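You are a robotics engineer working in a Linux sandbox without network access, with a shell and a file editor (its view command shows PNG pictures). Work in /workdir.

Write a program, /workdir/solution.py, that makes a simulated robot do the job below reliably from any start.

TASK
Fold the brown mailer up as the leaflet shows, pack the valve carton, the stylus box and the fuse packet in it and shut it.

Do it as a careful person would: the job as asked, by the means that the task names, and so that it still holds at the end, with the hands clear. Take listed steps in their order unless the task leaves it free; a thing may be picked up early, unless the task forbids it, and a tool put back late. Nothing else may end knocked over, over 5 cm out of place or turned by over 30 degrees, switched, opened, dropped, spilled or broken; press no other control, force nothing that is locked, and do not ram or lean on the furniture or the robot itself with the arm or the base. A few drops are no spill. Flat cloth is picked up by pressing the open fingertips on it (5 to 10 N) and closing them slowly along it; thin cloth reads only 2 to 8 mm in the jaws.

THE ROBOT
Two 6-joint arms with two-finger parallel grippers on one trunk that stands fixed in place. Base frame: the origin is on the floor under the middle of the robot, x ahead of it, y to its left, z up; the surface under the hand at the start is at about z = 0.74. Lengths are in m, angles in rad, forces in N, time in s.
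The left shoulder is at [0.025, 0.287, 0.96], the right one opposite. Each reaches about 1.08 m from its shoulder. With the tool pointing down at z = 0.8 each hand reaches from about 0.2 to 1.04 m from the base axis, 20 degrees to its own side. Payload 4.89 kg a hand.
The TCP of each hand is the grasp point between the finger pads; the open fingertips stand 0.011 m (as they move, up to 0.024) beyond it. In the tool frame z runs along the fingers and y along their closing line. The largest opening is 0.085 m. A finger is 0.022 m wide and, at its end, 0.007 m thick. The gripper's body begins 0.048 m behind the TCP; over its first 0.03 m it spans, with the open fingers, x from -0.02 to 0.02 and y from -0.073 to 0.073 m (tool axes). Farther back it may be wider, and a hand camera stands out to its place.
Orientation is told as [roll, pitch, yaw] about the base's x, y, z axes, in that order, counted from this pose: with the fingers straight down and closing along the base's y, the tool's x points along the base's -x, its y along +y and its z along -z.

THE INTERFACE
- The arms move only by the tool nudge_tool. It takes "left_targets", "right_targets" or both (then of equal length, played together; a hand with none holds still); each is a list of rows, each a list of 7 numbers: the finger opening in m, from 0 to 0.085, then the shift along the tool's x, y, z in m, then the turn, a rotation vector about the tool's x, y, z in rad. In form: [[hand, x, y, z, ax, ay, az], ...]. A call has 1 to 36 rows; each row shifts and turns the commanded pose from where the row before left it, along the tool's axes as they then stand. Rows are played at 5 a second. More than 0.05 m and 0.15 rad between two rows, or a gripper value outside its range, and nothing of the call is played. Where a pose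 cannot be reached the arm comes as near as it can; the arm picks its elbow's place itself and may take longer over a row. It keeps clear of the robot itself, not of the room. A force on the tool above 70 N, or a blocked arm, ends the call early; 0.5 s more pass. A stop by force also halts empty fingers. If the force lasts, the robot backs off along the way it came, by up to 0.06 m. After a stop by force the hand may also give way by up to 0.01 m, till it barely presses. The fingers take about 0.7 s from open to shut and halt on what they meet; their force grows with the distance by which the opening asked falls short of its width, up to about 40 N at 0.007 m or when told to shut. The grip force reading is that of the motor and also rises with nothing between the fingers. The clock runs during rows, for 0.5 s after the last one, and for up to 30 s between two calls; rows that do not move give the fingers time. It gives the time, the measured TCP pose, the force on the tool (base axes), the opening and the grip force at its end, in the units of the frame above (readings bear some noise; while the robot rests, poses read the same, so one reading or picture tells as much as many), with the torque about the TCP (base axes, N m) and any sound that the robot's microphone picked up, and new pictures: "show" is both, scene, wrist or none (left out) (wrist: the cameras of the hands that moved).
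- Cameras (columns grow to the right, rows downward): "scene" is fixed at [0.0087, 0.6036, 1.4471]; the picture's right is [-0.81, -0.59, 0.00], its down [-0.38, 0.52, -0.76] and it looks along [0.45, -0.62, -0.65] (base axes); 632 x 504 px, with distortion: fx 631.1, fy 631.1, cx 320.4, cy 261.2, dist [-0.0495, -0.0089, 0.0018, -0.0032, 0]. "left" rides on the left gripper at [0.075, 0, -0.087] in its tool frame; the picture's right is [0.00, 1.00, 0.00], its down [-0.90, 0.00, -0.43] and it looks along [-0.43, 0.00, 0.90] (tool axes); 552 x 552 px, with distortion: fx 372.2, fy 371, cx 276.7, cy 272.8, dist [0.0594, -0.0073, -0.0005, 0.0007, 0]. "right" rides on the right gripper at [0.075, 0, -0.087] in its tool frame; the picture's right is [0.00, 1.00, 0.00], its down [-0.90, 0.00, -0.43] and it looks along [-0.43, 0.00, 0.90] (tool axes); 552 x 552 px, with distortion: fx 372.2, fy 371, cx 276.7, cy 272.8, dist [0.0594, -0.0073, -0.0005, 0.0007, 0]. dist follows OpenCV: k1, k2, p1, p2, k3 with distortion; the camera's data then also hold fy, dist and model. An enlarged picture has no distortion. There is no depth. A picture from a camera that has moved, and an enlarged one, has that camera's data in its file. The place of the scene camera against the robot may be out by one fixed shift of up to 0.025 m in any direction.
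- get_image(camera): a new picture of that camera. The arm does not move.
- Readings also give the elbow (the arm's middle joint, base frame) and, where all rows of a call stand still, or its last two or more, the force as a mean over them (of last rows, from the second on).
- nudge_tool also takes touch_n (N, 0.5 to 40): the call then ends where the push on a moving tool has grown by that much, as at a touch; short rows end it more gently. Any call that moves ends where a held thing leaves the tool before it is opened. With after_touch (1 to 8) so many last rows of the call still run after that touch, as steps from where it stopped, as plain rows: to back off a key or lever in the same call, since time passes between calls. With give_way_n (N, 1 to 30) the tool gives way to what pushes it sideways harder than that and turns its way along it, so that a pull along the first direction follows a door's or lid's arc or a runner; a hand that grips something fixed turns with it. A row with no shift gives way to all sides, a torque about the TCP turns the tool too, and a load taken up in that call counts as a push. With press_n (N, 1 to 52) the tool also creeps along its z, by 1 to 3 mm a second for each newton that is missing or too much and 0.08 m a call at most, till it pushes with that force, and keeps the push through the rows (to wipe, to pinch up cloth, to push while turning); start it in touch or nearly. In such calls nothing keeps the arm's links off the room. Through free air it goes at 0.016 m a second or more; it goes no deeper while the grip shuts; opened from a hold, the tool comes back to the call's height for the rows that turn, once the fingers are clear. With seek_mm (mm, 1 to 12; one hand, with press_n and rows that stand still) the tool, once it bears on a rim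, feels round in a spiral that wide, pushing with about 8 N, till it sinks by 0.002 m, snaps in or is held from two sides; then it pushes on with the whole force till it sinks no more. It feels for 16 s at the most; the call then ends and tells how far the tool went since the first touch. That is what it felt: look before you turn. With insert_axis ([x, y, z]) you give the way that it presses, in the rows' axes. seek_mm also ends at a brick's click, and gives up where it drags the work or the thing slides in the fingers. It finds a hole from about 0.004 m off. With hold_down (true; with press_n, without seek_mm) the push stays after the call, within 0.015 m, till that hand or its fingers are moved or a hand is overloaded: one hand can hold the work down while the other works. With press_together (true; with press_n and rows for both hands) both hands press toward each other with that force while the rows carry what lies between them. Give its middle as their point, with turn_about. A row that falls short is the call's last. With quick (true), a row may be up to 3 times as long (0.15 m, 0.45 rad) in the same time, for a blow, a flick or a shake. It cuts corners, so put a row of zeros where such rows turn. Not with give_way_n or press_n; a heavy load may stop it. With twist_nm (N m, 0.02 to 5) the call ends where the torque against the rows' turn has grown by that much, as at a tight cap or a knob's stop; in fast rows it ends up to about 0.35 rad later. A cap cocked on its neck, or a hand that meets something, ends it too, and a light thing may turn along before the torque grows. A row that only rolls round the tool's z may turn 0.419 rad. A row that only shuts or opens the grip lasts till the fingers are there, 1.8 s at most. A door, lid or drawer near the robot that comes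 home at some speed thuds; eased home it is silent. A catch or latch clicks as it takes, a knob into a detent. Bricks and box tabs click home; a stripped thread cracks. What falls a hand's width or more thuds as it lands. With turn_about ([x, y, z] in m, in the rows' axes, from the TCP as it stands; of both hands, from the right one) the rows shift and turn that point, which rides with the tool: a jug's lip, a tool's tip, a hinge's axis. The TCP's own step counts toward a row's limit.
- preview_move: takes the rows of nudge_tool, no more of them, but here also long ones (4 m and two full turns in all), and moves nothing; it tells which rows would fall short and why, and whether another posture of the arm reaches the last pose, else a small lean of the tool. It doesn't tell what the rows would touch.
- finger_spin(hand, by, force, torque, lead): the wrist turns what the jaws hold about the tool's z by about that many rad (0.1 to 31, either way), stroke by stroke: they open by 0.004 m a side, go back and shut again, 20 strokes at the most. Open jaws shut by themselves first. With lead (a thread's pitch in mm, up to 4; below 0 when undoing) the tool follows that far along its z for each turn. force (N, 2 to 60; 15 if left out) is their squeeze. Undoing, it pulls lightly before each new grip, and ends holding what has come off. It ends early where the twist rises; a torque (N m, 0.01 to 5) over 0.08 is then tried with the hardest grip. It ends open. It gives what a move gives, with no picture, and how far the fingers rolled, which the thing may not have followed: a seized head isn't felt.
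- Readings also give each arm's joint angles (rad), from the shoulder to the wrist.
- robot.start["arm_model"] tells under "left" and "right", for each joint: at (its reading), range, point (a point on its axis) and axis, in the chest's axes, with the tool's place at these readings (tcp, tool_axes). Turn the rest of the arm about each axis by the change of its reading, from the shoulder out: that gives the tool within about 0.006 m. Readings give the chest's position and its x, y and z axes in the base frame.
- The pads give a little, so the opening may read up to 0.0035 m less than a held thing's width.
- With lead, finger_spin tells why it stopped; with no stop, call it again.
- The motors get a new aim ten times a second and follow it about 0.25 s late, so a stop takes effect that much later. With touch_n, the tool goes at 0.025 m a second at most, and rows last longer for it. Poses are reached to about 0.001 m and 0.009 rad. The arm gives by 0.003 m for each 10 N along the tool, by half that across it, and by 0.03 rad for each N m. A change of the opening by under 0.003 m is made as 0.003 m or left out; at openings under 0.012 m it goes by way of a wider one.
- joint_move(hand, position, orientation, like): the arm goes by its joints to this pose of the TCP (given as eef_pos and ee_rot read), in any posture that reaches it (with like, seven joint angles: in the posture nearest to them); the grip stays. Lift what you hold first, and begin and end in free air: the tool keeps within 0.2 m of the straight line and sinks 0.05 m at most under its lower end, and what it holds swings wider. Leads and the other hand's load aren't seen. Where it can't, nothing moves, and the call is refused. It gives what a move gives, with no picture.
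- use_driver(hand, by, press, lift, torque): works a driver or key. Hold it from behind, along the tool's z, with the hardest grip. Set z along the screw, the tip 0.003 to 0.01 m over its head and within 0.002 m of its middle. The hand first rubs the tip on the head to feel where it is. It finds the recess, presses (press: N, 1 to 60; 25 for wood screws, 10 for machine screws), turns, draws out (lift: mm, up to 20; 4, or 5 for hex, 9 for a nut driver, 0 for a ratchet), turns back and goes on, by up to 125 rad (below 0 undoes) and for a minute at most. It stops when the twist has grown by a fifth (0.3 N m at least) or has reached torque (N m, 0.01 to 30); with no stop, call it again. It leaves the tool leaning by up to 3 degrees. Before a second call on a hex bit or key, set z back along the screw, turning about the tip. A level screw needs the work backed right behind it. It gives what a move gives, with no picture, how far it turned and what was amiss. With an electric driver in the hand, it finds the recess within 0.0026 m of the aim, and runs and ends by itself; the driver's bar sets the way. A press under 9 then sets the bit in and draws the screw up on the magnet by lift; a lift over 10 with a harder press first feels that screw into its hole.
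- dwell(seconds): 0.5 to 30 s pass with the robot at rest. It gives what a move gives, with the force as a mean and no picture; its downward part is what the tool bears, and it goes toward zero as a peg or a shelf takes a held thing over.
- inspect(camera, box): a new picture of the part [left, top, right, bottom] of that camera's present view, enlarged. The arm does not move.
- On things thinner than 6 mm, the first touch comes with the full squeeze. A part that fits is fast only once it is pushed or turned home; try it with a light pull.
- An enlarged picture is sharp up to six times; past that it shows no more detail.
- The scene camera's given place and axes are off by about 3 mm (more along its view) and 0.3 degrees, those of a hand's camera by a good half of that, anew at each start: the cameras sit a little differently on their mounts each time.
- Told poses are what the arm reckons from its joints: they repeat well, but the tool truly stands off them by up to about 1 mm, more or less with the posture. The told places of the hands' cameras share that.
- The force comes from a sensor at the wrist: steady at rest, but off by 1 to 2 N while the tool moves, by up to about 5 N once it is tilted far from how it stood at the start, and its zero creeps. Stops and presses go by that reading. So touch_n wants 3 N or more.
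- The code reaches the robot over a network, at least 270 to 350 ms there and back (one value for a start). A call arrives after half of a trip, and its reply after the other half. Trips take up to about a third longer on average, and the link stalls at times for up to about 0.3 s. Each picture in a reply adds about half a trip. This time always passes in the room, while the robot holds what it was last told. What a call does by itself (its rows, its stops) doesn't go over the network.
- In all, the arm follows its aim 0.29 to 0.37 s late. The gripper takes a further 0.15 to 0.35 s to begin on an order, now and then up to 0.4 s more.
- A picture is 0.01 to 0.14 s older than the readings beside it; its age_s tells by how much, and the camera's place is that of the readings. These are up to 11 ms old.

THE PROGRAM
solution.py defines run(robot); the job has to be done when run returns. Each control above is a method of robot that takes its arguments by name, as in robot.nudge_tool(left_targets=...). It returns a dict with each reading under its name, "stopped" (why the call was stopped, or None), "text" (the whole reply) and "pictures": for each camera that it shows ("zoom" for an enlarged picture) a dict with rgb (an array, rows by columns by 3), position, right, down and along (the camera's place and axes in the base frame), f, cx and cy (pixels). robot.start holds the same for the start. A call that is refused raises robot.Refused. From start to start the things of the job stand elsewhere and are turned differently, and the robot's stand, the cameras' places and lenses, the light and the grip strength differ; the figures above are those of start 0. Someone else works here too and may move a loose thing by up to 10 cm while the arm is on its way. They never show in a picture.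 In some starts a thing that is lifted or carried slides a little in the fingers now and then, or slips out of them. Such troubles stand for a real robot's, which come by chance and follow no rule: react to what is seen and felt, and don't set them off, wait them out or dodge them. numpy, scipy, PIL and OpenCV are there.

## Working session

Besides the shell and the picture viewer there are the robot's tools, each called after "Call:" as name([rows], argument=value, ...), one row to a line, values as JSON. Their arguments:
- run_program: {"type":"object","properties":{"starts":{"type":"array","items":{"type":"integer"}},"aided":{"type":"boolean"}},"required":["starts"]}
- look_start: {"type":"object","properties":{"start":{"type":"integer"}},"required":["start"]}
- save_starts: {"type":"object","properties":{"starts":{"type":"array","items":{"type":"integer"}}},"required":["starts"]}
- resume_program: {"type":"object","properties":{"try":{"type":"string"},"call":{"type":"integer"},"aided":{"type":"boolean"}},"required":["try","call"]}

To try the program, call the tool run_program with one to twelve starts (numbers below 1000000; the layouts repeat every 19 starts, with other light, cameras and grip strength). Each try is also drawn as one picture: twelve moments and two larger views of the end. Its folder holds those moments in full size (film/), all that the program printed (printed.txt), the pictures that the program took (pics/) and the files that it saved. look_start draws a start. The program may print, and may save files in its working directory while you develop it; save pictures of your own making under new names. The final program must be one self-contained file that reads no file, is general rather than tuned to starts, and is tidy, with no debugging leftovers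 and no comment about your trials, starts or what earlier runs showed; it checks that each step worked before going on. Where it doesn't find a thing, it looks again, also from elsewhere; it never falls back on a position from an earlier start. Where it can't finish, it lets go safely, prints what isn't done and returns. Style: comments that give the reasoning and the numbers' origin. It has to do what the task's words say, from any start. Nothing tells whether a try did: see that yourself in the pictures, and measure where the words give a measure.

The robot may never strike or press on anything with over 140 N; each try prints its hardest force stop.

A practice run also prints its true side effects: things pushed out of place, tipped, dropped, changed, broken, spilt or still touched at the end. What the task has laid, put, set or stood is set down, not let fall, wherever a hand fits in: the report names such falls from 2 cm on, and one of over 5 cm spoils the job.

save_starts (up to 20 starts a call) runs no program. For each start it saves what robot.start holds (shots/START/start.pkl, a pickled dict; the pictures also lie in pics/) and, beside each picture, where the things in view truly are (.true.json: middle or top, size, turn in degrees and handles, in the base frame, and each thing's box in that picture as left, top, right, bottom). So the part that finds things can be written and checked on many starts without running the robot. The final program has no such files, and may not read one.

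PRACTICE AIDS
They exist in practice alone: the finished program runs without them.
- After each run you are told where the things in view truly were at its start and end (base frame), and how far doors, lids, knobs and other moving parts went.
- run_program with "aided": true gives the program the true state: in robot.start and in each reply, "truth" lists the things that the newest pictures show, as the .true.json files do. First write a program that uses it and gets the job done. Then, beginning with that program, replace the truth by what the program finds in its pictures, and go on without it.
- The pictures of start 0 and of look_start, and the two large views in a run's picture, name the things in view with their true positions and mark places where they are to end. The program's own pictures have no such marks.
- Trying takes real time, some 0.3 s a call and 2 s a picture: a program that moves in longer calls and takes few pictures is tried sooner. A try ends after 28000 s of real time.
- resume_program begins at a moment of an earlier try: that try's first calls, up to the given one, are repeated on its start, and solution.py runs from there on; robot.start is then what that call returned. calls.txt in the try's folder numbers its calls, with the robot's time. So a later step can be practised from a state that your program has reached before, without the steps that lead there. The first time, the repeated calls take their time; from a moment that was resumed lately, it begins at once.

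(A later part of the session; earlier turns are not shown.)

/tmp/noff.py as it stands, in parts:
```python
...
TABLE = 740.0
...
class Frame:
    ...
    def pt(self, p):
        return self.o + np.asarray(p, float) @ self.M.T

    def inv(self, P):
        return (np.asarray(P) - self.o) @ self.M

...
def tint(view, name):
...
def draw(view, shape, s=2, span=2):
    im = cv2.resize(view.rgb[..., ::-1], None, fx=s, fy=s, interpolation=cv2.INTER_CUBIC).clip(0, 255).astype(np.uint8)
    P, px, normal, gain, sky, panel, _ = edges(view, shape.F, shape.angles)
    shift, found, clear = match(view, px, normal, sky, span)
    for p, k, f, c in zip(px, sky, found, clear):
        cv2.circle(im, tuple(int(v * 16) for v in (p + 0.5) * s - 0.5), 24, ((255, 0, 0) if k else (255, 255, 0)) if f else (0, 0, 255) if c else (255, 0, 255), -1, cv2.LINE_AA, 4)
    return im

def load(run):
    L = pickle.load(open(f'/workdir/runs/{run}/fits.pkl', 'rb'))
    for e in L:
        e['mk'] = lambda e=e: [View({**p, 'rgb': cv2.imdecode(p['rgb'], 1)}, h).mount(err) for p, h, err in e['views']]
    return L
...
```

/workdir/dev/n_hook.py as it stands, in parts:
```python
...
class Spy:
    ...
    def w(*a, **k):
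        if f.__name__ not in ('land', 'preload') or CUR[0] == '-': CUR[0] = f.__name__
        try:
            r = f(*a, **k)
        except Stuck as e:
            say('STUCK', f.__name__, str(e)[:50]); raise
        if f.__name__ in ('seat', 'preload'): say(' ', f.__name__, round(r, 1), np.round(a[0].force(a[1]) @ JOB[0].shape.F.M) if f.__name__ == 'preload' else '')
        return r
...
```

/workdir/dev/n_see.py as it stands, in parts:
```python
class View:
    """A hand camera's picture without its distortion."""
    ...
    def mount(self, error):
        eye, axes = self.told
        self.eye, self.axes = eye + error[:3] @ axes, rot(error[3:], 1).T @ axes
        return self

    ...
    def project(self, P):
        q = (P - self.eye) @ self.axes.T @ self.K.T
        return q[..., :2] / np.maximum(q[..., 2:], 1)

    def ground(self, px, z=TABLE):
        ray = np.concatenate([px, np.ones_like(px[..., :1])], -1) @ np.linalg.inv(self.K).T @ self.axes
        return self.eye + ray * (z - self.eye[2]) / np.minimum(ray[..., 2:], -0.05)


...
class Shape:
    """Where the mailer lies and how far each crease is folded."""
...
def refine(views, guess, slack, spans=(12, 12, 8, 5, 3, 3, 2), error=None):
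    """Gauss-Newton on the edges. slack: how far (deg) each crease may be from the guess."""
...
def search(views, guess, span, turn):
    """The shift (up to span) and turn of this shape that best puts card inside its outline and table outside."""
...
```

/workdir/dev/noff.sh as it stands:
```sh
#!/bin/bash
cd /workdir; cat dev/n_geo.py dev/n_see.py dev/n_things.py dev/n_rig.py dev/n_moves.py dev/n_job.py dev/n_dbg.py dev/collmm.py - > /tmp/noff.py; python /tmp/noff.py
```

Call:
run_program(starts=[23,41,47,49,51,53], aided=true)

```text
start 23: the program ran to its end; ended at 1253 s after 347 calls; force stops 0; side effects: none; picture: runs/057_start23/film.png
truly, at the start (base frame, m): brown mailer middle [0.371, -0.028, 0.741], turned -90.0 degrees; valve carton middle [0.309, 0.236, 0.752], turned -150.0 degrees; brown mailer inside top [0.375, -0.028, 0.743], turned -90.0 degrees; stylus box middle [0.472, -0.216, 0.749], turned -80.0 degrees; fuse packet middle [0.468, -0.345, 0.748], turned -43.0 degrees; brown mailer left lid wing middle [0.531, 0.069, 0.741], turned to 0.0 degrees (shut 90.0, open 0.0); brown mailer tuck flap middle [0.605, -0.03, 0.741], turned to -0.0 degrees (shut 90.0, open 0.0); brown mailer left back ear middle [0.451, 0.079, 0.741], turned to 0.0 degrees (shut 90.0, open 0.0); brown mailer lid middle [0.53, -0.03, 0.741], turned to -0.0 degrees (shut 90.0, open 0.0); mailer leaflet middle [0.73, -0.149, 0.873], turned -93.0 degrees; brown mailer back wall middle [0.451, -0.029, 0.741], turned to -0.0 degrees (shut 90.0, open 0.0); brown mailer left inner wall middle [0.372, 0.153, 0.741], turned to -0.0 degrees (shut 90.0, open 0.0); brown mailer left wall top middle [0.372, 0.122, 0.741], turned to -0.0 degrees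 (shut 90.0, open 0.0); brown mailer left outer wall middle [0.372, 0.089, 0.741], turned to -0.0 degrees (shut 90.0, open 0.0); brown mailer right lid wing middle [0.529, -0.128, 0.741], turned to 0.0 degrees (shut 90.0, open 0.0); brown mailer right back ear middle [0.449, -0.136, 0.741], turned to 0.0 degrees (shut 90.0, open 0.0)
truly, at the end (base frame, m): brown mailer middle [0.471, -0.003, 0.741], turned -89.0 degrees; brown mailer left wall top middle [0.47, 0.082, 0.799], turned to 93.2 degrees (shut 90.0, open 0.0); brown mailer right wall top middle [0.472, -0.088, 0.799], turned to 94.0 degrees (shut 90.0, open 0.0); brown mailer left outer wall middle [0.47, 0.086, 0.771], turned to 89.5 degrees (shut 90.0, open 0.0); brown mailer left lid wing middle [0.471, 0.073, 0.776], turned to 91.7 degrees (shut 90.0, open 0.0); brown mailer left inner wall middle [0.47, 0.078, 0.771], turned to 86.1 degrees (shut 90.0, open 0.0); brown mailer right outer wall middle [0.472, -0.091, 0.771], turned to 89.5 degrees (shut 90.0, open 0.0); brown mailer right lid wing middle [0.473, -0.079, 0.776], turned to 92.6 degrees (shut 90.0, open 0.0); brown mailer right inner wall middle [0.472, -0.084, 0.771], turned to 85.3 degrees (shut 90.0, open 0.0); brown mailer lid middle [0.472, -0.003, 0.797], turned to 91.4 degrees (shut 90.0, open 0.0); mailer leaflet middle [0.73, -0.149, 0.873], turned -93.0 degrees; brown mailer front wall middle [0.419, -0.003, 0.77], turned to 89.3 degrees (shut 90.0, open 0.0); brown mailer tuck flap middle [0.422, -0.003, 0.77], turned to 88.2 degrees (shut 90.0, open 0.0); brown mailer back wall middle [0.522, -0.002, 0.771], turned to 91.1 degrees (shut 90.0, open 0.0)
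truly, parts that move: brown mailer left lid wing turns from 90 (shut) to 0 (open) degrees: 0 at the start, -1.5 to 172 on the way, 91.7 at the end; brown mailer tuck flap turns from 90 (shut) to 0 (open) degrees: -0 at the start, -2.6 to 107.2 on the way, 88.2 at the end; brown mailer left back ear turns from 90 (shut) to 0 (open) degrees: 0 at the start, -41.4 to 145.6 on the way, 89.5 at the end; brown mailer lid turns from 90 (shut) to 0 (open) degrees: -0 at the start, -10.7 to 91.4 on the way, 91.4 at the end; brown mailer back wall turns from 90 (shut) to 0 (open) degrees: -0 at the start, -0 to 147.9 on the way, 91.1 at the end; brown mailer left inner wall turns from 90 (shut) to 0 (open) degrees: -0 at the start, -0 to 104 on the way, 86.1 at the end; brown mailer left wall top turns from 90 (shut) to 0 (open) degrees: -0 at the start, -1.1 to 97.1 on the way, 93.2 at the end; brown mailer left outer wall turns from 90 (shut) to 0 (open) degrees: -0 at the start, -0.1 to 90.5 on the way, 89.5 at the end
done 343

start 41: the program ran to its end; ended at 1268 s after 357 calls; force stops 0; side effects: none; picture: runs/057_start41/film.png
truly, at the start (base frame, m): brown mailer middle [0.466, 0.004, 0.741], turned -76.0 degrees; valve carton middle [0.548, 0.248, 0.752], turned -52.0 degrees; brown mailer inside top [0.47, 0.005, 0.743], turned -76.0 degrees; stylus box middle [0.685, -0.328, 0.749], turned 125.0 degrees; fuse packet middle [0.509, -0.31, 0.748], turned -66.0 degrees; brown mailer left lid wing middle [0.598, 0.137, 0.741], turned to 0.0 degrees (shut 90.0, open 0.0); mailer leaflet middle [0.835, 0.014, 0.873], turned -85.0 degrees; brown mailer tuck flap middle [0.694, 0.059, 0.741], turned to -0.0 degrees (shut 90.0,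 open 0.0); brown mailer lid middle [0.621, 0.041, 0.741], turned to -0.0 degrees (shut 90.0, open 0.0); brown mailer left back ear middle [0.518, 0.127, 0.741], turned to 0.0 degrees (shut 90.0, open 0.0); brown mailer back wall middle [0.545, 0.023, 0.741], turned to -0.0 degrees (shut 90.0, open 0.0); brown mailer right lid wing middle [0.645, -0.054, 0.741], turned to 0.0 degrees (shut 90.0, open 0.0); brown mailer left outer wall middle [0.438, 0.118, 0.741], turned to -0.0 degrees (shut 90.0, open 0.0); brown mailer left wall top middle [0.431, 0.149, 0.741], turned to -0.0 degrees (shut 90.0, open 0.0); brown mailer left inner wall middle [0.423, 0.18, 0.741], turned to -0.0 degrees (shut 90.0, open 0.0); brown mailer right back ear middle [0.568, -0.082, 0.741], turned to 0.0 degrees (shut 90.0, open 0.0)
truly, at the end (base frame, m): brown mailer middle [0.467, 0.001, 0.741], turned -86.0 degrees; brown mailer left wall top middle [0.461, 0.086, 0.799], turned to 92.5 degrees (shut 90.0, open 0.0); brown mailer right wall top middle [0.473, -0.084, 0.799], turned to 92.5 degrees (shut 90.0, open 0.0); brown mailer left outer wall middle [0.461, 0.089, 0.771], turned to 89.5 degrees (shut 90.0, open 0.0); brown mailer left lid wing middle [0.463, 0.077, 0.776], turned to 91.8 degrees (shut 90.0, open 0.0); brown mailer left inner wall middle [0.461, 0.082, 0.771], turned to 86.8 degrees (shut 90.0, open 0.0); brown mailer right outer wall middle [0.473, -0.088, 0.771], turned to 89.5 degrees (shut 90.0, open 0.0); brown mailer right lid wing middle [0.474, -0.076, 0.776], turned to 91.0 degrees (shut 90.0, open 0.0); brown mailer right inner wall middle [0.473, -0.08, 0.771], turned to 86.8 degrees (shut 90.0, open 0.0); brown mailer lid middle [0.467, 0.001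, 0.797], turned to 91.4 degrees (shut 90.0, open 0.0); brown mailer tuck flap middle [0.418, -0.003, 0.77], turned to 88.2 degrees (shut 90.0, open 0.0); brown mailer front wall middle [0.415, -0.003, 0.77], turned to 89.3 degrees (shut 90.0, open 0.0); brown mailer back wall middle [0.518, 0.004, 0.771], turned to 91.1 degrees (shut 90.0, open 0.0)
truly, parts that move: brown mailer left lid wing turns from 90 (shut) to 0 (open) degrees: 0 at the start, -1.5 to 172 on the way, 91.8 at the end; brown mailer tuck flap turns from 90 (shut) to 0 (open) degrees: -0 at the start, -1.9 to 110.5 on the way, 88.2 at the end; brown mailer lid turns from 90 (shut) to 0 (open) degrees: -0 at the start, -8.5 to 91.4 on the way, 91.4 at the end; brown mailer left back ear turns from 90 (shut) to 0 (open) degrees: 0 at the start, -27.8 to 161.7 on the way, 89.5 at the end; brown mailer back wall turns from 90 (shut) to 0 (open) degrees: -0 at the start, -0 to 148.1 on the way, 91.1 at the end; brown mailer right lid wing turns from 90 (shut) to 0 (open) degrees: 0 at the start, 0 to 172 on the way, 91 at the end; brown mailer left outer wall turns from 90 (shut) to 0 (open) degrees: -0 at the start, -0.1 to 90.5 on the way, 89.5 at the end; brown mailer left wall top turns from 90 (shut) to 0 (open) degrees: -0 at the start, -1.2 to 98.3 on the way, 92.5 at the end
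done 353

start 47: the program ran to its end; ended at 1336 s after 364 calls; force stops 1, the hardest at 70 N; side effects: none; picture: runs/057_start47/film.png
truly, at the start (base frame, m): brown mailer middle [0.605, 0.038, 0.741], turned -126.0 degrees; valve carton middle [0.763, 0.253, 0.752], turned -176.0 degrees; brown mailer inside top [0.608, 0.036, 0.743], turned -126.0 degrees; stylus box middle [0.845, -0.245, 0.749], turned -2.0 degrees; fuse packet middle [0.65, -0.273, 0.748], turned -12.0 degrees; brown mailer left inner wall middle [0.71, 0.186, 0.741], turned to -0.0 degrees (shut 90.0, open 0.0); brown mailer left wall top middle [0.692, 0.16, 0.741], turned to -0.0 degrees (shut 90.0, open 0.0); brown mailer left front ear middle [0.603, 0.172, 0.741], turned to -0.0 degrees (shut 90.0, open 0.0); brown mailer left outer wall middle [0.673, 0.134, 0.741], turned to -0.0 degrees (shut 90.0, open 0.0); brown mailer right lid wing middle [0.677, -0.135, 0.741], turned to 0.0 degrees (shut 90.0, open 0.0); brown mailer right back ear middle [0.606, -0.095, 0.741], turned to 0.0 degrees (shut 90.0, open 0.0); brown mailer right inner wall middle [0.499, -0.109, 0.741], turned to -0.0 degrees (shut 90.0, open 0.0); brown mailer left back ear middle [0.731, 0.079, 0.741], turned to 0.0 degrees (shut 90.0, open 0.0); brown mailer right wall top middle [0.517, -0.084, 0.741], turned to -0.0 degrees (shut 90.0, open 0.0); brown mailer right outer wall middle [0.536, -0.057, 0.741], turned to -0.0 degrees (shut 90.0, open 0.0); brown mailer front wall middle [0.539, 0.085, 0.741], turned to 0.0 degrees (shut 90.0, open 0.0)
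truly, at the end (base frame, m): brown mailer middle [0.624, 0.002, 0.741], turned -90.0 degrees; brown mailer left wall top middle [0.624, 0.087, 0.799], turned to 91.9 degrees (shut 90.0, open 0.0); brown mailer right wall top middle [0.624, -0.083, 0.799], turned to 91.8 degrees (shut 90.0, open 0.0); brown mailer left outer wall middle [0.624, 0.091, 0.771], turned to 89.5 degrees (shut 90.0, open 0.0); brown mailer left lid wing middle [0.625, 0.078, 0.776], turned to 91.9 degrees (shut 90.0, open 0.0); brown mailer left inner wall middle [0.624, 0.083, 0.771], turned to 87.3 degrees (shut 90.0, open 0.0); brown mailer right outer wall middle [0.624, -0.087, 0.771], turned to 89.5 degrees (shut 90.0, open 0.0); brown mailer right lid wing middle [0.625, -0.074, 0.776], turned to 91.6 degrees (shut 90.0, open 0.0); brown mailer right inner wall middle [0.624, -0.079, 0.771], turned to 87.5 degrees (shut 90.0, open 0.0); brown mailer front wall middle [0.572, 0.002, 0.77], turned to 89.3 degrees (shut 90.0, open 0.0); brown mailer tuck flap middle [0.575, 0.002, 0.77], turned to 88.1 degrees (shut 90.0, open 0.0); brown mailer lid middle [0.624, 0.002, 0.797], turned to 91.4 degrees (shut 90.0, open 0.0)
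truly, parts that move: brown mailer left inner wall turns from 90 (shut) to 0 (open) degrees: -0 at the start, -0 to 106.8 on the way, 87.3 at the end; brown mailer left wall top turns from 90 (shut) to 0 (open) degrees: -0 at the start, -1.2 to 98.4 on the way, 91.9 at the end; brown mailer left front ear turns from 90 (shut) to 0 (open) degrees: -0 at the start, -21.8 to 162.9 on the way, 89.4 at the end; brown mailer left outer wall turns from 90 (shut) to 0 (open) degrees: -0 at the start, -0.4 to 90.5 on the way, 89.5 at the end; brown mailer right lid wing turns from 90 (shut) to 0 (open) degrees: 0 at the start, 0 to 172 on the way, 91.6 at the end; brown mailer right back ear turns from 90 (shut) to 0 (open) degrees: 0 at the start, -27.8 to 162.2 on the way, 89.9 at the end; brown mailer right inner wall turns from 90 (shut) to 0 (open) degrees: -0 at the start, -0 to 106.5 on the way, 87.5 at the end; brown mailer left back ear turns from 90 (shut) to 0 (open) degrees: 0 at the start, -27.8 to 164.3 on the way, 89.5 at the end
done 360

start 49: the program ran to its end; ended at 1281 s after 360 calls; force stops 0; side effects: none; picture: runs/057_start49/film.png
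truly, at the start (base frame, m): brown mailer middle [0.54, -0.103, 0.741], turned -121.0 degrees; valve carton middle [0.736, 0.123, 0.752], turned -53.0 degrees; brown mailer inside top [0.543, -0.105, 0.743], turned -121.0 degrees; stylus box middle [0.762, -0.325, 0.749], turned 107.0 degrees; fuse packet middle [0.545, -0.307, 0.748], turned -74.0 degrees; brown mailer left front ear middle [0.528, 0.03, 0.741], turned to -0.0 degrees (shut 90.0, open 0.0); brown mailer right back ear middle [0.552, -0.236, 0.741], turned to 0.0 degrees (shut 90.0, open 0.0); brown mailer right inner wall middle [0.446, -0.258, 0.741], turned to -0.0 degrees (shut 90.0, open 0.0); brown mailer left inner wall middle [0.634, 0.052, 0.741], turned to -0.0 degrees (shut 90.0, open 0.0); brown mailer right lid wing middle [0.625, -0.27, 0.741], turned to 0.0 degrees (shut 90.0, open 0.0); brown mailer left wall top middle [0.618, 0.025, 0.741], turned to -0.0 degrees (shut 90.0, open 0.0); brown mailer right wall top middle [0.462, -0.231, 0.741], turned to -0.0 degrees (shut 90.0, open 0.0); brown mailer left outer wall middle [0.601, -0.002, 0.741], turned to -0.0 degrees (shut 90.0, open 0.0); brown mailer right outer wall middle [0.479, -0.203, 0.741], turned to -0.0 degrees (shut 90.0, open 0.0); brown mailer front wall middle [0.471, -0.061, 0.741], turned to 0.0 degrees (shut 90.0, open 0.0); brown mailer left back ear middle [0.663, -0.052, 0.741], turned to 0.0 degrees (shut 90.0, open 0.0)
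truly, at the end (base frame, m): brown mailer left wall top middle [0.569, 0.086, 0.799], turned to 92.6 degrees (shut 90.0, open 0.0); brown mailer right wall top middle [0.573, -0.084, 0.799], turned to 92.4 degrees (shut 90.0, open 0.0); brown mailer left outer wall middle [0.569, 0.09, 0.771], turned to 89.5 degrees (shut 90.0, open 0.0); brown mailer left lid wing middle [0.571, 0.078, 0.776], turned to 91.6 degrees (shut 90.0, open 0.0); brown mailer left inner wall middle [0.569, 0.083, 0.771], turned to 86.7 degrees (shut 90.0, open 0.0); brown mailer right outer wall middle [0.573, -0.087, 0.771], turned to 89.5 degrees (shut 90.0, open 0.0); brown mailer right lid wing middle [0.574, -0.075, 0.776], turned to 91.9 degrees (shut 90.0, open 0.0); brown mailer right inner wall middle [0.573, -0.08, 0.771], turned to 86.9 degrees (shut 90.0, open 0.0); brown mailer lid middle [0.572, 0.001, 0.797], turned to 91.4 degrees (shut 90.0, open 0.0); brown mailer front wall middle [0.519, 0.0, 0.77], turned to 89.3 degrees (shut 90.0, open 0.0); brown mailer tuck flap middle [0.522, 0.0, 0.77], turned to 88.2 degrees (shut 90.0, open 0.0); brown mailer back wall middle [0.622, 0.002, 0.771], turned to 91.1 degrees (shut 90.0, open 0.0)
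truly, parts that move: brown mailer left front ear turns from 90 (shut) to 0 (open) degrees: -0 at the start, -24.1 to 165.9 on the way, 89.4 at the end; brown mailer right back ear turns from 90 (shut) to 0 (open) degrees: 0 at the start, -27.8 to 161.7 on the way, 89.5 at the end; brown mailer right inner wall turns from 90 (shut) to 0 (open) degrees: -0 at the start, -0 to 108.7 on the way, 86.9 at the end; brown mailer left inner wall turns from 90 (shut) to 0 (open) degrees: -0 at the start, -0 to 101.3 on the way, 86.7 at the end; brown mailer right lid wing turns from 90 (shut) to 0 (open) degrees: 0 at the start, 0 to 172 on the way, 91.9 at the end; brown mailer left wall top turns from 90 (shut) to 0 (open) degrees: -0 at the start, -1.3 to 98.4 on the way, 92.6 at the end; brown mailer right wall top turns from 90 (shut) to 0 (open) degrees: -0 at the start, -0 to 98.4 on the way, 92.4 at the end; brown mailer left outer wall turns from 90 (shut) to 0 (open) degrees: -0 at the start, -0.1 to 90.5 on the way, 89.5 at the end
done 356

start 51: the program ran to its end; ended at 1345 s after 369 calls; force stops 1, the hardest at 70 N; side effects: none; picture: runs/057_start51/film.png
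truly, at the start (base frame, m): brown mailer middle [0.471, -0.025, 0.741], turned -106.0 degrees; valve carton middle [0.604, 0.297, 0.752], turned -168.0 degrees; brown mailer inside top [0.475, -0.026, 0.743], turned -106.0 degrees; stylus box middle [0.697, -0.204, 0.749], turned 142.0 degrees; fuse packet middle [0.508, -0.308, 0.748], turned 38.0 degrees; brown mailer left inner wall middle [0.52, 0.15, 0.741], turned to -0.0 degrees (shut 90.0, open 0.0); brown mailer right lid wing middle [0.599, -0.163, 0.741], turned to 0.0 degrees (shut 90.0, open 0.0); brown mailer left wall top middle [0.512, 0.119, 0.741], turned to -0.0 degrees (shut 90.0, open 0.0); brown mailer left back ear middle [0.576, 0.057, 0.741], turned to 0.0 degrees (shut 90.0, open 0.0); brown mailer right back ear middle [0.518, -0.15, 0.741], turned to 0.0 degrees (shut 90.0, open 0.0); brown mailer left outer wall middle [0.503, 0.088, 0.741], turned to -0.0 degrees (shut 90.0, open 0.0); brown mailer left lid wing middle [0.652, 0.026, 0.741], turned to 0.0 degrees (shut 90.0, open 0.0); brown mailer right inner wall middle [0.422, -0.2, 0.741], turned to -0.0 degrees (shut 90.0, open 0.0); brown mailer right wall top middle [0.431, -0.169, 0.741], turned to -0.0 degrees (shut 90.0, open 0.0); brown mailer left front ear middle [0.424, 0.1, 0.741], turned to -0.0 degrees (shut 90.0, open 0.0); brown mailer tuck flap middle [0.697, -0.088, 0.741], turned to -0.0 degrees (shut 90.0, open 0.0)
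truly, at the end (base frame, m): brown mailer left wall top middle [0.512, 0.084, 0.799], turned to 93.2 degrees (shut 90.0, open 0.0); brown mailer right wall top middle [0.516, -0.086, 0.799], turned to 93.0 degrees (shut 90.0, open 0.0); brown mailer left outer wall middle [0.512, 0.088, 0.771], turned to 89.5 degrees (shut 90.0, open 0.0); brown mailer left lid wing middle [0.513, 0.076, 0.776], turned to 92.0 degrees (shut 90.0, open 0.0); brown mailer left inner wall middle [0.512, 0.081, 0.771], turned to 86.0 degrees (shut 90.0, open 0.0); brown mailer right outer wall middle [0.517, -0.089, 0.771], turned to 89.5 degrees (shut 90.0, open 0.0); brown mailer right lid wing middle [0.517, -0.077, 0.776], turned to 92.1 degrees (shut 90.0, open 0.0); brown mailer right inner wall middle [0.516, -0.082, 0.771], turned to 86.3 degrees (shut 90.0, open 0.0); brown mailer lid middle [0.515, -0.001, 0.797], turned to 91.5 degrees (shut 90.0, open 0.0); brown mailer front wall middle [0.462, -0.002, 0.77], turned to 89.3 degrees (shut 90.0, open 0.0); brown mailer tuck flap middle [0.465, -0.002, 0.77], turned to 88.0 degrees (shut 90.0, open 0.0); brown mailer back wall middle [0.565, 0.001, 0.771], turned to 91.0 degrees (shut 90.0, open 0.0)
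truly, parts that move: brown mailer left inner wall turns from 90 (shut) to 0 (open) degrees: -0 at the start, -0 to 108.4 on the way, 86 at the end; brown mailer right lid wing turns from 90 (shut) to 0 (open) degrees: 0 at the start, 0 to 172 on the way, 92.1 at the end; brown mailer left wall top turns from 90 (shut) to 0 (open) degrees: -0 at the start, -1.2 to 98.3 on the way, 93.2 at the end; brown mailer left back ear turns from 90 (shut) to 0 (open) degrees: 0 at the start, -26.1 to 162.9 on the way, 89.5 at the end; brown mailer right back ear turns from 90 (shut) to 0 (open) degrees: 0 at the start, -26.1 to 158.7 on the way, 89.4 at the end; brown mailer left outer wall turns from 90 (shut) to 0 (open) degrees: -0 at the start, -0.1 to 90.5 on the way, 89.5 at the end; brown mailer left lid wing turns from 90 (shut) to 0 (open) degrees: 0 at the start, -1.4 to 172 on the way, 92 at the end; brown mailer right inner wall turns from 90 (shut) to 0 (open) degrees: -0 at the start, -0.1 to 99.7 on the way, 86.3 at the end
done 365

start 53: the program ran to its end; ended at 1325 s after 368 calls; force stops 1, the hardest at 70 N; side effects: none; picture: runs/057_start53/film.png
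truly, at the start (base frame, m): brown mailer middle [0.319, 0.042, 0.741], turned -105.0 degrees; valve carton middle [0.48, 0.341, 0.752], turned -127.0 degrees; brown mailer inside top [0.323, 0.041, 0.743], turned -105.0 degrees; stylus box middle [0.558, -0.199, 0.749], turned 36.0 degrees; fuse packet middle [0.359, -0.194, 0.748], turned 159.0 degrees; mailer leaflet middle [0.774, -0.069, 0.873], turned -93.0 degrees; brown mailer left lid wing middle [0.499, 0.096, 0.741], turned to 0.0 degrees (shut 90.0, open 0.0); brown mailer left back ear middle [0.423, 0.125, 0.741], turned to 0.0 degrees (shut 90.0, open 0.0); brown mailer right lid wing middle [0.448, -0.094, 0.741], turned to 0.0 degrees (shut 90.0, open 0.0); brown mailer tuck flap middle [0.546, -0.019, 0.741], turned to -0.0 degrees (shut 90.0, open 0.0); brown mailer left inner wall middle [0.366, 0.217, 0.741], turned to -0.0 degrees (shut 90.0, open 0.0); brown mailer left wall top middle [0.358, 0.187, 0.741], turned to -0.0 degrees (shut 90.0, open 0.0); brown mailer lid middle [0.473, 0.001, 0.741], turned to -0.0 degrees (shut 90.0, open 0.0); brown mailer left outer wall middle [0.349, 0.156, 0.741], turned to -0.0 degrees (shut 90.0, open 0.0)
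truly, at the end (base frame, m): brown mailer left wall top middle [0.472, 0.085, 0.799], turned to 93.3 degrees (shut 90.0, open 0.0); brown mailer right wall top middle [0.476, -0.086, 0.799], turned to 93.3 degrees (shut 90.0, open 0.0); brown mailer left outer wall middle [0.472, 0.088, 0.771], turned to 89.5 degrees (shut 90.0, open 0.0); brown mailer left lid wing middle [0.473, 0.076, 0.776], turned to 91.5 degrees (shut 90.0, open 0.0); brown mailer left inner wall middle [0.472, 0.081, 0.771], turned to 86.0 degrees (shut 90.0, open 0.0); brown mailer right outer wall middle [0.476, -0.089, 0.771], turned to 89.5 degrees (shut 90.0, open 0.0); brown mailer right lid wing middle [0.477, -0.077, 0.776], turned to 90.9 degrees (shut 90.0, open 0.0); brown mailer right inner wall middle [0.476, -0.082, 0.771], turned to 85.9 degrees (shut 90.0, open 0.0); brown mailer lid middle [0.475, 0.0, 0.797], turned to 91.5 degrees (shut 90.0, open 0.0); brown mailer front wall middle [0.422, -0.002, 0.77], turned to 89.3 degrees (shut 90.0, open 0.0); brown mailer tuck flap middle [0.425, -0.002, 0.77], turned to 88.0 degrees (shut 90.0, open 0.0); brown mailer back wall middle [0.525, 0.001, 0.771], turned to 91.1 degrees (shut 90.0, open 0.0)
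truly, parts that move: brown mailer left lid wing turns from 90 (shut) to 0 (open) degrees: 0 at the start, -1.5 to 172 on the way, 91.5 at the end; brown mailer left back ear turns from 90 (shut) to 0 (open) degrees: 0 at the start, -35.6 to 163.3 on the way, 89.5 at the end; brown mailer right lid wing turns from 90 (shut) to 0 (open) degrees: 0 at the start, 0 to 172 on the way, 90.9 at the end; brown mailer tuck flap turns from 90 (shut) to 0 (open) degrees: -0 at the start, -3.1 to 108.8 on the way, 88 at the end; brown mailer left inner wall turns from 90 (shut) to 0 (open) degrees: -0 at the start, -0 to 101.6 on the way, 86 at the end; brown mailer left wall top turns from 90 (shut) to 0 (open) degrees: -0 at the start, -1.2 to 98.3 on the way, 93.3 at the end; brown mailer lid turns from 90 (shut) to 0 (open) degrees: -0 at the start, -8.8 to 91.5 on the way, 91.5 at the end; brown mailer left outer wall turns from 90 (shut) to 0 (open) degrees: -0 at the start, -0.3 to 90.5 on the way, 89.5 at the end
done 364
```

```bash
cd /workdir; python dev/sum.py runs/057_*; grep -h "raise_back" runs/057_*/log.txt
```

```text
## runs/057_start23
   [10]             r err +0.1,+1.6,-0.2 1044/431 UNSOUND
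   [343] DONE
|0 drag mv4,3,-1 |59 368 -4 -91 lift:b=27(26) mv-1,1,2 swin:b=67(67) bend:b=89(88) |94 drag |103 464 -2 -90 pr6.1 pris:f=23(23) bend:f=89(88) mv-0,5,1 |136 fold:Rbe=95(92) fold:Rfe=94(89) fold:Lbe=84(83) fold:Lfe=98(93) |175 bend:b=88(89) bend:f=90(88) lift:Lout=34(37) click se61.1 seat:Lout=86(90) lift:Rout=33 click se62.0 seat:Rout=77(90) |249 473 -4 -88  valve -39 -15 23 42 -26,6,15 ,1,0   valve -68 -43 -27 42 -55,6,15 ,1,0   stylu 5 39 -22 27 23,-1,12 ,0,0   stylu 31 65 -22 27 50,-1,12 ,-1,0   fuse -26 10 -16 28 -7,2,11 ,0,0  |305 fold:tuck=58(54) fold:Rw=93(93) fold:Lw=95(92) pres:lid=121(91)
  err {'l': [-0.2, -1.3, -0.3], 'r': [0.2, 2.4, 0.1]} miss 0.41
## runs/057_start41
   [10]             r err +2.0,-0.3,+0.5 832/612 UNSOUND
   [353] DONE
|0 drag mv3,0,2 |59 455 -3 -88 lift:b=23(25) swin:b=67(68) bend:b=89(88) |94 |96 454 -2 -88 pr7.2 pris:f=22(22) bend:f=88(87) mv-1,5,1 |129 fold:Rbe=92(92) fold:Rfe=92(88) fold:Lbe=95(92) fold:Lfe=96(92) |169 bend:b=89(89) bend:f=91(88) lift:Lout=34(37) click se60.6 seat:Lout=90(90) lift:Rout=34 click se61.0 seat:Rout=78(90) |242 465 -2 -86  valve -38 -12 -15 39 -25,3,15 ,1,0   valve -65 -39 -31 40 -52,4,15 ,1,0   stylu 6 39 -18 31 20,6,12 ,-1,0   stylu 34 69 -18 31 51,6,12 ,-2,0   fuse None 255,-6,8 ,0,0   fuse None 255,-6,8 ,0,0   fuse -23 15 -17 28 -6,5,11 ,1,0  |314 fold:tuck=57(54) fold:Rw=93(91) fold:Lw=96(92) pres:lid=120(91)
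  err {'l': [-0.1, -0.3, 0.0], 'r': [2.9, -0.6, 0.4]} miss 0.74
## runs/057_start47
   [108] STOP stopped in row 6 (left hand): the force on the tool passed its limit at 70 N (the readings are from after the
   [108] STUCK preload stopped in row 6 (left hand): the force on the too
   [108] STUCK prise_front stopped in row 6 (left hand): the force on the too
   [263] seat        r err +3.5,-0.3,+0.3 145/31 f=84(89) Rbe=99(89) Rout=90(90) Rtop=59 Rin=70(90)
   [360] DONE
|0 drag mv1,1,-2 |59 606 -1 -92 lift:b=28(27) swin:b=68(67) bend:b=89(88) |95 |97 605 -1 -92 pris:f=3(0) mv0,5,0 pr6.8 pris:f=23(22) bend:f=88(87) mv-0,4,1 |146 fold:Rbe=34(91) fold:Rbe=100(97) fold:Rfe=91(88) fold:Lbe=98(94) fold:Lfe=96(93) |191 bend:b=89(89) bend:f=83(88) lift:Lout=34(36) click se61.0 seat:Lout=78(90) lift:Rout=32 click se60.6 seat:Rout=90(90) |265 620 -2 -91  valve -36 -11 2 44 -24,8,15 ,0,0   valve -79 -42 -27 44 -54,7,15 ,1,0   stylu 4 38 -21 29 19,2,12 ,0,0   stylu 35 68 -19 29 50,2,12 ,-1,0   fuse -23 14 -17 27 -6,3,11 ,0,0  |321 fold:tuck=57(54) fold:Rw=94(92) fold:Lw=95(92) pres:lid=125(91)
  err {'l': [-0.6, -0.5, -0.1], 'r': [2.9, 1.0, 0.0]} miss 0.33
## runs/057_start49
   [17] -           l err +1.1,+0.2,-0.1 966/464 UNSOUND
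   [278] CARRY stopped in row 10 (right hand): the held thing left the tool; the commanded pose is now the measured one
   [356] DONE
|0 drag mv-3,1,-7 drag mv1,1,-1 |66 556 -1 -91 lift:b=26(26) swin:b=67(67) bend:b=89(88) |101 |103 556 -1 -91 pr6.9 pris:f=24(23) bend:f=88(88) mv-1,7,2 |136 fold:Rfe=-6(-11)/Rbe=94(92) fold:Rfe=90(87) fold:Lbe=94(91) fold:Lfe=98(95) |176 bend:b=88(89) bend:f=91(88) lift:Lout=34(36) click se60.8 seat:Lout=76(90) lift:Rout=35 click se61.1 seat:Rout=82(90) |249 570 -2 -89  valve -38 -13 -28 44 -25,8,15 ,0,0   valve -66 -40 -28 44 -53,9,15 ,0,0   stylu None 296,59,9 ,-1,0   stylu None 296,59,9 ,-1,0   stylu 5 39 -19 29 21,1,12 ,0,0   stylu 33 67 -20 29 49,2,12 ,-1,0   fuse -21 13 -13 27 -5,2,11 ,0,0  |317 fold:tuck=62(55) fold:Rw=93(92) fold:Lw=96(92) pres:lid=120(91)
  err {'l': [-0.1, -1.7, -0.1], 'r': [1.8, 1.7, 0.2]} miss 0.48
## runs/057_start51
   [57] STOP stopped in row 11 (right hand): the force on the tool passed its limit at 70 N (the readings are from after th
   [57] STUCK drag stopped in row 11 (right hand): the force on the t
   [365] DONE
|0 drag mv-21,5,-0 drag mv10,-7,-4 drag mv4,3,-1 |75 503 -4 -91 lift:b=27(26) mv-1,1,1 swin:b=67(67) bend:b=88(87) |111 |113 503 -2 -91 pr6.0 pris:f=24(23) bend:f=89(88) mv-0,5,1 |146 fold:Rfe=-5(-12)/Rbe=93(90) fold:Rfe=49(88) fold:Rfe=97(94) fold:Lbe=96(93) fold:Lfe=97(94) |191 bend:b=88(88) bend:f=90(89) lift:Lout=36(38) click se60.6 seat:Lout=83(90) lift:Rout=35 click se60.7 seat:Rout=91(90) |264 512 -3 -89  valve -40 -14 -27 45 -28,9,15 ,0,0   valve -65 -39 -25 44 -53,8,15 ,1,0   stylu 6 41 -21 29 24,-0,12 ,0,0   stylu 31 66 -20 29 49,1,12 ,-1,0   fuse -27 12 -17 28 -7,1,11 ,0,0  |320 fold:tuck=57(55) fold:Rw=95(92) fold:Lw=98(92) pres:lid=70(91) pres:lid=120(92)
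  err {'l': [0.8, 0.1, 0.1], 'r': [1.2, 2.4, 0.1]} miss 0.35
## runs/057_start53
   [17] -           l err -2.1,-0.4,-0.1 1009/470 UNSOUND
   [57] STOP stopped in row 11 (left hand): the force on the tool passed its limit at 70 N (the readings are from after the
   [57] STUCK drag stopped in row 11 (left hand): the force on the to
   [364] DONE
|0 drag mv18,13,0 drag mv6,-9,-4 drag mv9,-4,-1 |75 386 -9 -91 lift:b=26(26) swin:b=68(68) bend:b=90(90) |110 drag mv3,-4,-0 |119 461 -3 -90 pr7.0 pris:f=23(22) bend:f=89(88) mv-1,5,1 |152 fold:Rbe=93(90) fold:Rfe=96(91) fold:Lbe=97(93) fold:Lfe=94(90) |190 bend:b=91(90) bend:f=84(88) lift:Lout=34(36) click se61.2 seat:Lout=76(90) lift:Rout=35 click se61.8 seat:Rout=78(90) |263 470 -2 -89  valve -39 -15 6 40 -25,2,15 ,0,0   valve -66 -41 -31 38 -52,2,15 ,2,0   stylu 5 39 -17 32 22,8,12 ,0,0   stylu 33 68 -17 32 52,7,12 ,-1,0   fuse -23 14 -14 30 -4,8,11 ,0,0  |319 fold:tuck=56(53) fold:Rw=91(91) fold:Lw=96(92) pres:lid=71(91) mv-1,-0,1 pres:lid=101(92)
  err {'l': [-1.1, 0.4, -0.0], 'r': [1.3, -1.0, 0.1]} miss 0.47
[59] == raise_back t=185 edge=220 [368.  -4. -91.]
[59] == raise_back t=184 edge=245 [455.  -3. -88.]
[59] == raise_back t=184 edge=445 [606.  -1. -92.]
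[66] == raise_back t=215 edge=395 [556.  -1. -91.]
[75] == raise_back t=229 edge=345 [503.  -4. -91.]
[75] == raise_back t=230 edge=220 [386.  -9. -91.]
```

```bash
cd /workdir; cat > /tmp/c.py <<'E'
import glob, json
ims=[]
for run in ['057_start23','057_start53','056_start43','057_start47','057_start41']:
    n=int(re.search(r'\[(\d+)\]   packed valve', open(f'runs/{run}/log.txt').read())[1])
    fs=sorted(glob.glob(f'runs/{run}/pics/*_left.json'))
    best=None
    for f in fs:
        d=json.load(open(f))
        if d['along'][2]<-0.97 and abs(d['position'][2]-1.165)<0.01 and abs(d['position'][1])<0.03 and int(f.split('/')[-1][:3])>n-30: best=f; break
    d=json.load(open(best)); d['rgb']=cv2.imread(best[:-4]+'png')[...,::-1]
    v=View(d,'left'); m=tint(v,'valve carton'); c=v.rgb[190:360,190:360]
    a=cv2.resize(c[...,::-1].clip(0,255).astype(np.uint8),(300,300)); b=cv2.resize(np.uint8(m[190:360,190:360])*255,(300,300))
    print(run,best[-14:],m[190:360,190:360].sum())
    ims.append(np.vstack([a,np.dstack([b]*3)]))
cv2.imwrite('/tmp/a.png',np.hstack(ims))
E
dev/noff.sh < /tmp/c.py
```

```text
057_start23 /314_left.json 378
057_start53 /328_left.json 714
056_start43 /318_left.json 622
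057_start47 /330_left.json 861
057_start41 /306_left.json 882
```

View /tmp/a.png

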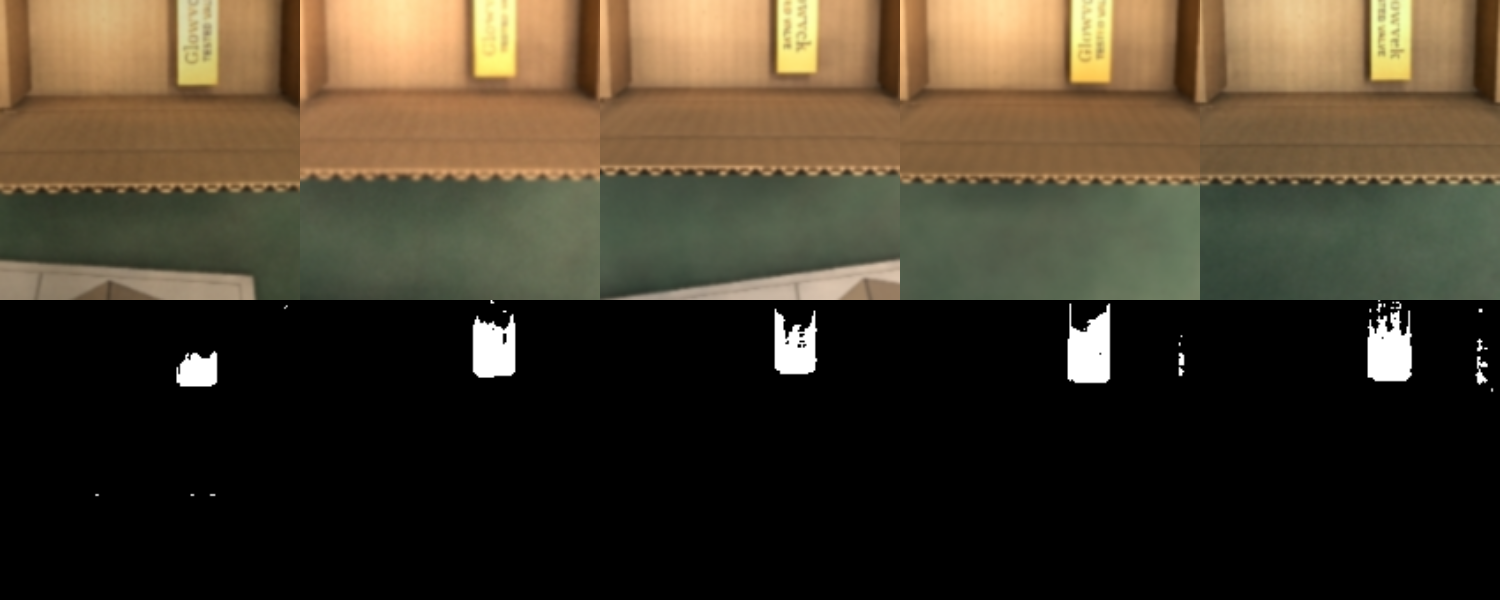

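```bash
cd /workdir; cat > /tmp/c.py <<'E'
import glob, json
for run in sorted(glob.glob('runs/05[467]_start*')):
    L=load(run[5:]); fs=sorted(glob.glob(f'{run}/pics/*_left.json')); k=0
    ms=re.findall(r'\[(\d+)\]   packed valve (None|\[.*?\]) \(array\(\[(.*?)\]', open(f'{run}/log.txt').read())
    if not ms: continue
    for f in fs:
        d=json.load(open(f))
        if d['along'][2]<-0.97 and abs(d['position'][2]-1.165)<0.01 and abs(d['position'][1])<0.06 and int(f.split('/')[-1][:3])>int(ms[0][0])-30 or (run[5:8]=='054' and abs(d['position'][2]-1.165)<0.003 and k==0):
            e=[e for e in L if e['n']==int(ms[0][0])-1][0]; F=Frame(*e['fit'][0])
            d['rgb']=cv2.imread(f[:-4]+'png')[...,::-1]; v=View(d,'left').mount(e['views'][0][2])
            r,g,b=np.log(np.moveaxis(v.rgb+4,-1,0)); idx=g-b-1.2*(r-g)
            px=np.argwhere(idx>-9); q=F.inv(v.ground(px[:,::-1].astype(float),TABLE+27))[:,:2]; t=np.array(ms[0][2].split(','),float)
            ins=(np.abs(q)<(79,50)).all(1); on_=(np.abs(q-t[:2])<(10,33)).all(1); offv=ins&~(np.abs(q-t[:2])<(17,41)).all(1)
            i=idx.ravel(); w=(r-g).ravel()
            print(run[5:], 'valve idx', np.round(np.percentile(i[on_],[10,50,90]),2), 'card idx', np.round(np.percentile(i[offv],[50,95,99.5]),2), '| r-g valve', np.round(np.percentile(w[on_],[50,90]),2), 'card', np.round(np.percentile(w[offv],[0.5,5,50]),2))
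            k=1; break
E
dev/noff.sh < /tmp/c.py
```

```text
054_start20 valve idx [0.46 0.55 0.62] card idx [0.04 0.07 0.2 ] | r-g valve [0.13 0.22] card [0.27 0.28 0.29]
056_start43 valve idx [0.32 0.37 0.51] card idx [0.03 0.07 0.19] | r-g valve [0.04 0.1 ] card [0.18 0.22 0.26]
056_start44 valve idx [0.29 0.35 0.48] card idx [0.02 0.05 0.18] | r-g valve [0.11 0.2 ] card [0.25 0.28 0.31]
056_start46 valve idx [0.46 0.49 0.59] card idx [0.09 0.11 0.31] | r-g valve [0.08 0.2 ] card [0.23 0.24 0.26]
057_start23 valve idx [0.21 0.25 0.47] card idx [0.09 0.14 0.31] | r-g valve [0.05 0.09] card [0.17 0.2  0.27]
057_start41 valve idx [0.36 0.43 0.54] card idx [0.09 0.13 0.37] | r-g valve [0.   0.09] card [0.14 0.17 0.21]
057_start47 valve idx [0.31 0.39 0.56] card idx [0.07 0.14 0.34] | r-g valve [0.04 0.16] card [0.14 0.19 0.26]
057_start49 valve idx [0.54 0.58 0.63] card idx [0.08 0.11 0.37] | r-g valve [0.14 0.29] card [0.25 0.25 0.28]
057_start51 valve idx [0.49 0.52 0.58] card idx [0.03 0.06 0.26] | r-g valve [0.17 0.3 ] card [0.25 0.26 0.28]
057_start53 valve idx [0.31 0.36 0.63] card idx [0.01 0.16 0.2 ] | r-g valve [0.02 0.08] card [0.11 0.16 0.29]
```

```bash
cd /workdir; cat > /tmp/c.py <<'E'
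ims=[]
for run,name,val in (('057_start47','right back ear',34),('057_start51','right front ear',49),('057_start51','lid',70)):
    e=[e for e in load(run) if any(name in g for g in e['guesses']) and abs(e['fit'][1][name]-val)<1][0]
    vs=e['mk'](); res=[]
    for g in e['guesses']:
        s=refine(vs,Shape(Frame(*e['prior'][0]),{**e['prior'][1],**g}),e['slack']); res.append((round(s[name]),int(s.found.sum()),int(s.missed.sum())))
    print(run,len(vs),res)
    s=Shape(Frame(*e['fit'][0]),e['fit'][1]); t=Shape(s.F,{**e['fit'][1],name:e['true'][1][name], **({'tuck flap':88} if name=='lid' else {})})
    c=np.int32(vs[0].project(s.F.pt([30,20,50]))*2); crop=lambda im:cv2.resize(im[max(c[1]-230,0):c[1]+230,max(c[0]-230,0):c[0]+230],(460,460))
    ims.append(np.vstack([crop(draw(vs[0],s)),crop(draw(vs[0],t))]))
cv2.imwrite('/tmp/a.png',np.hstack(ims))
E
dev/noff.sh < /tmp/c.py
```

```text
057_start47 1 [(-15, 156, 174), (33, 158, 161), (33, 156, 159), (45, 165, 160), (60, 175, 152), (65, 171, 152), (93, 186, 152), (93, 197, 152), (93, 190, 154), (93, 188, 154)]
057_start51 1 [(-3, 233, 93), (9, 238, 79), (13, 233, 81), (26, 239, 81), (48, 244, 77), (65, 240, 80), (91, 257, 70), (92, 279, 48), (92, 248, 90), (93, 256, 71)]
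057_start51 1 [(8, 211, 163), (22, 182, 92), (35, 172, 73), (54, 170, 84), (77, 241, 22), (78, 245, 22), (119, 236, 20)]
```

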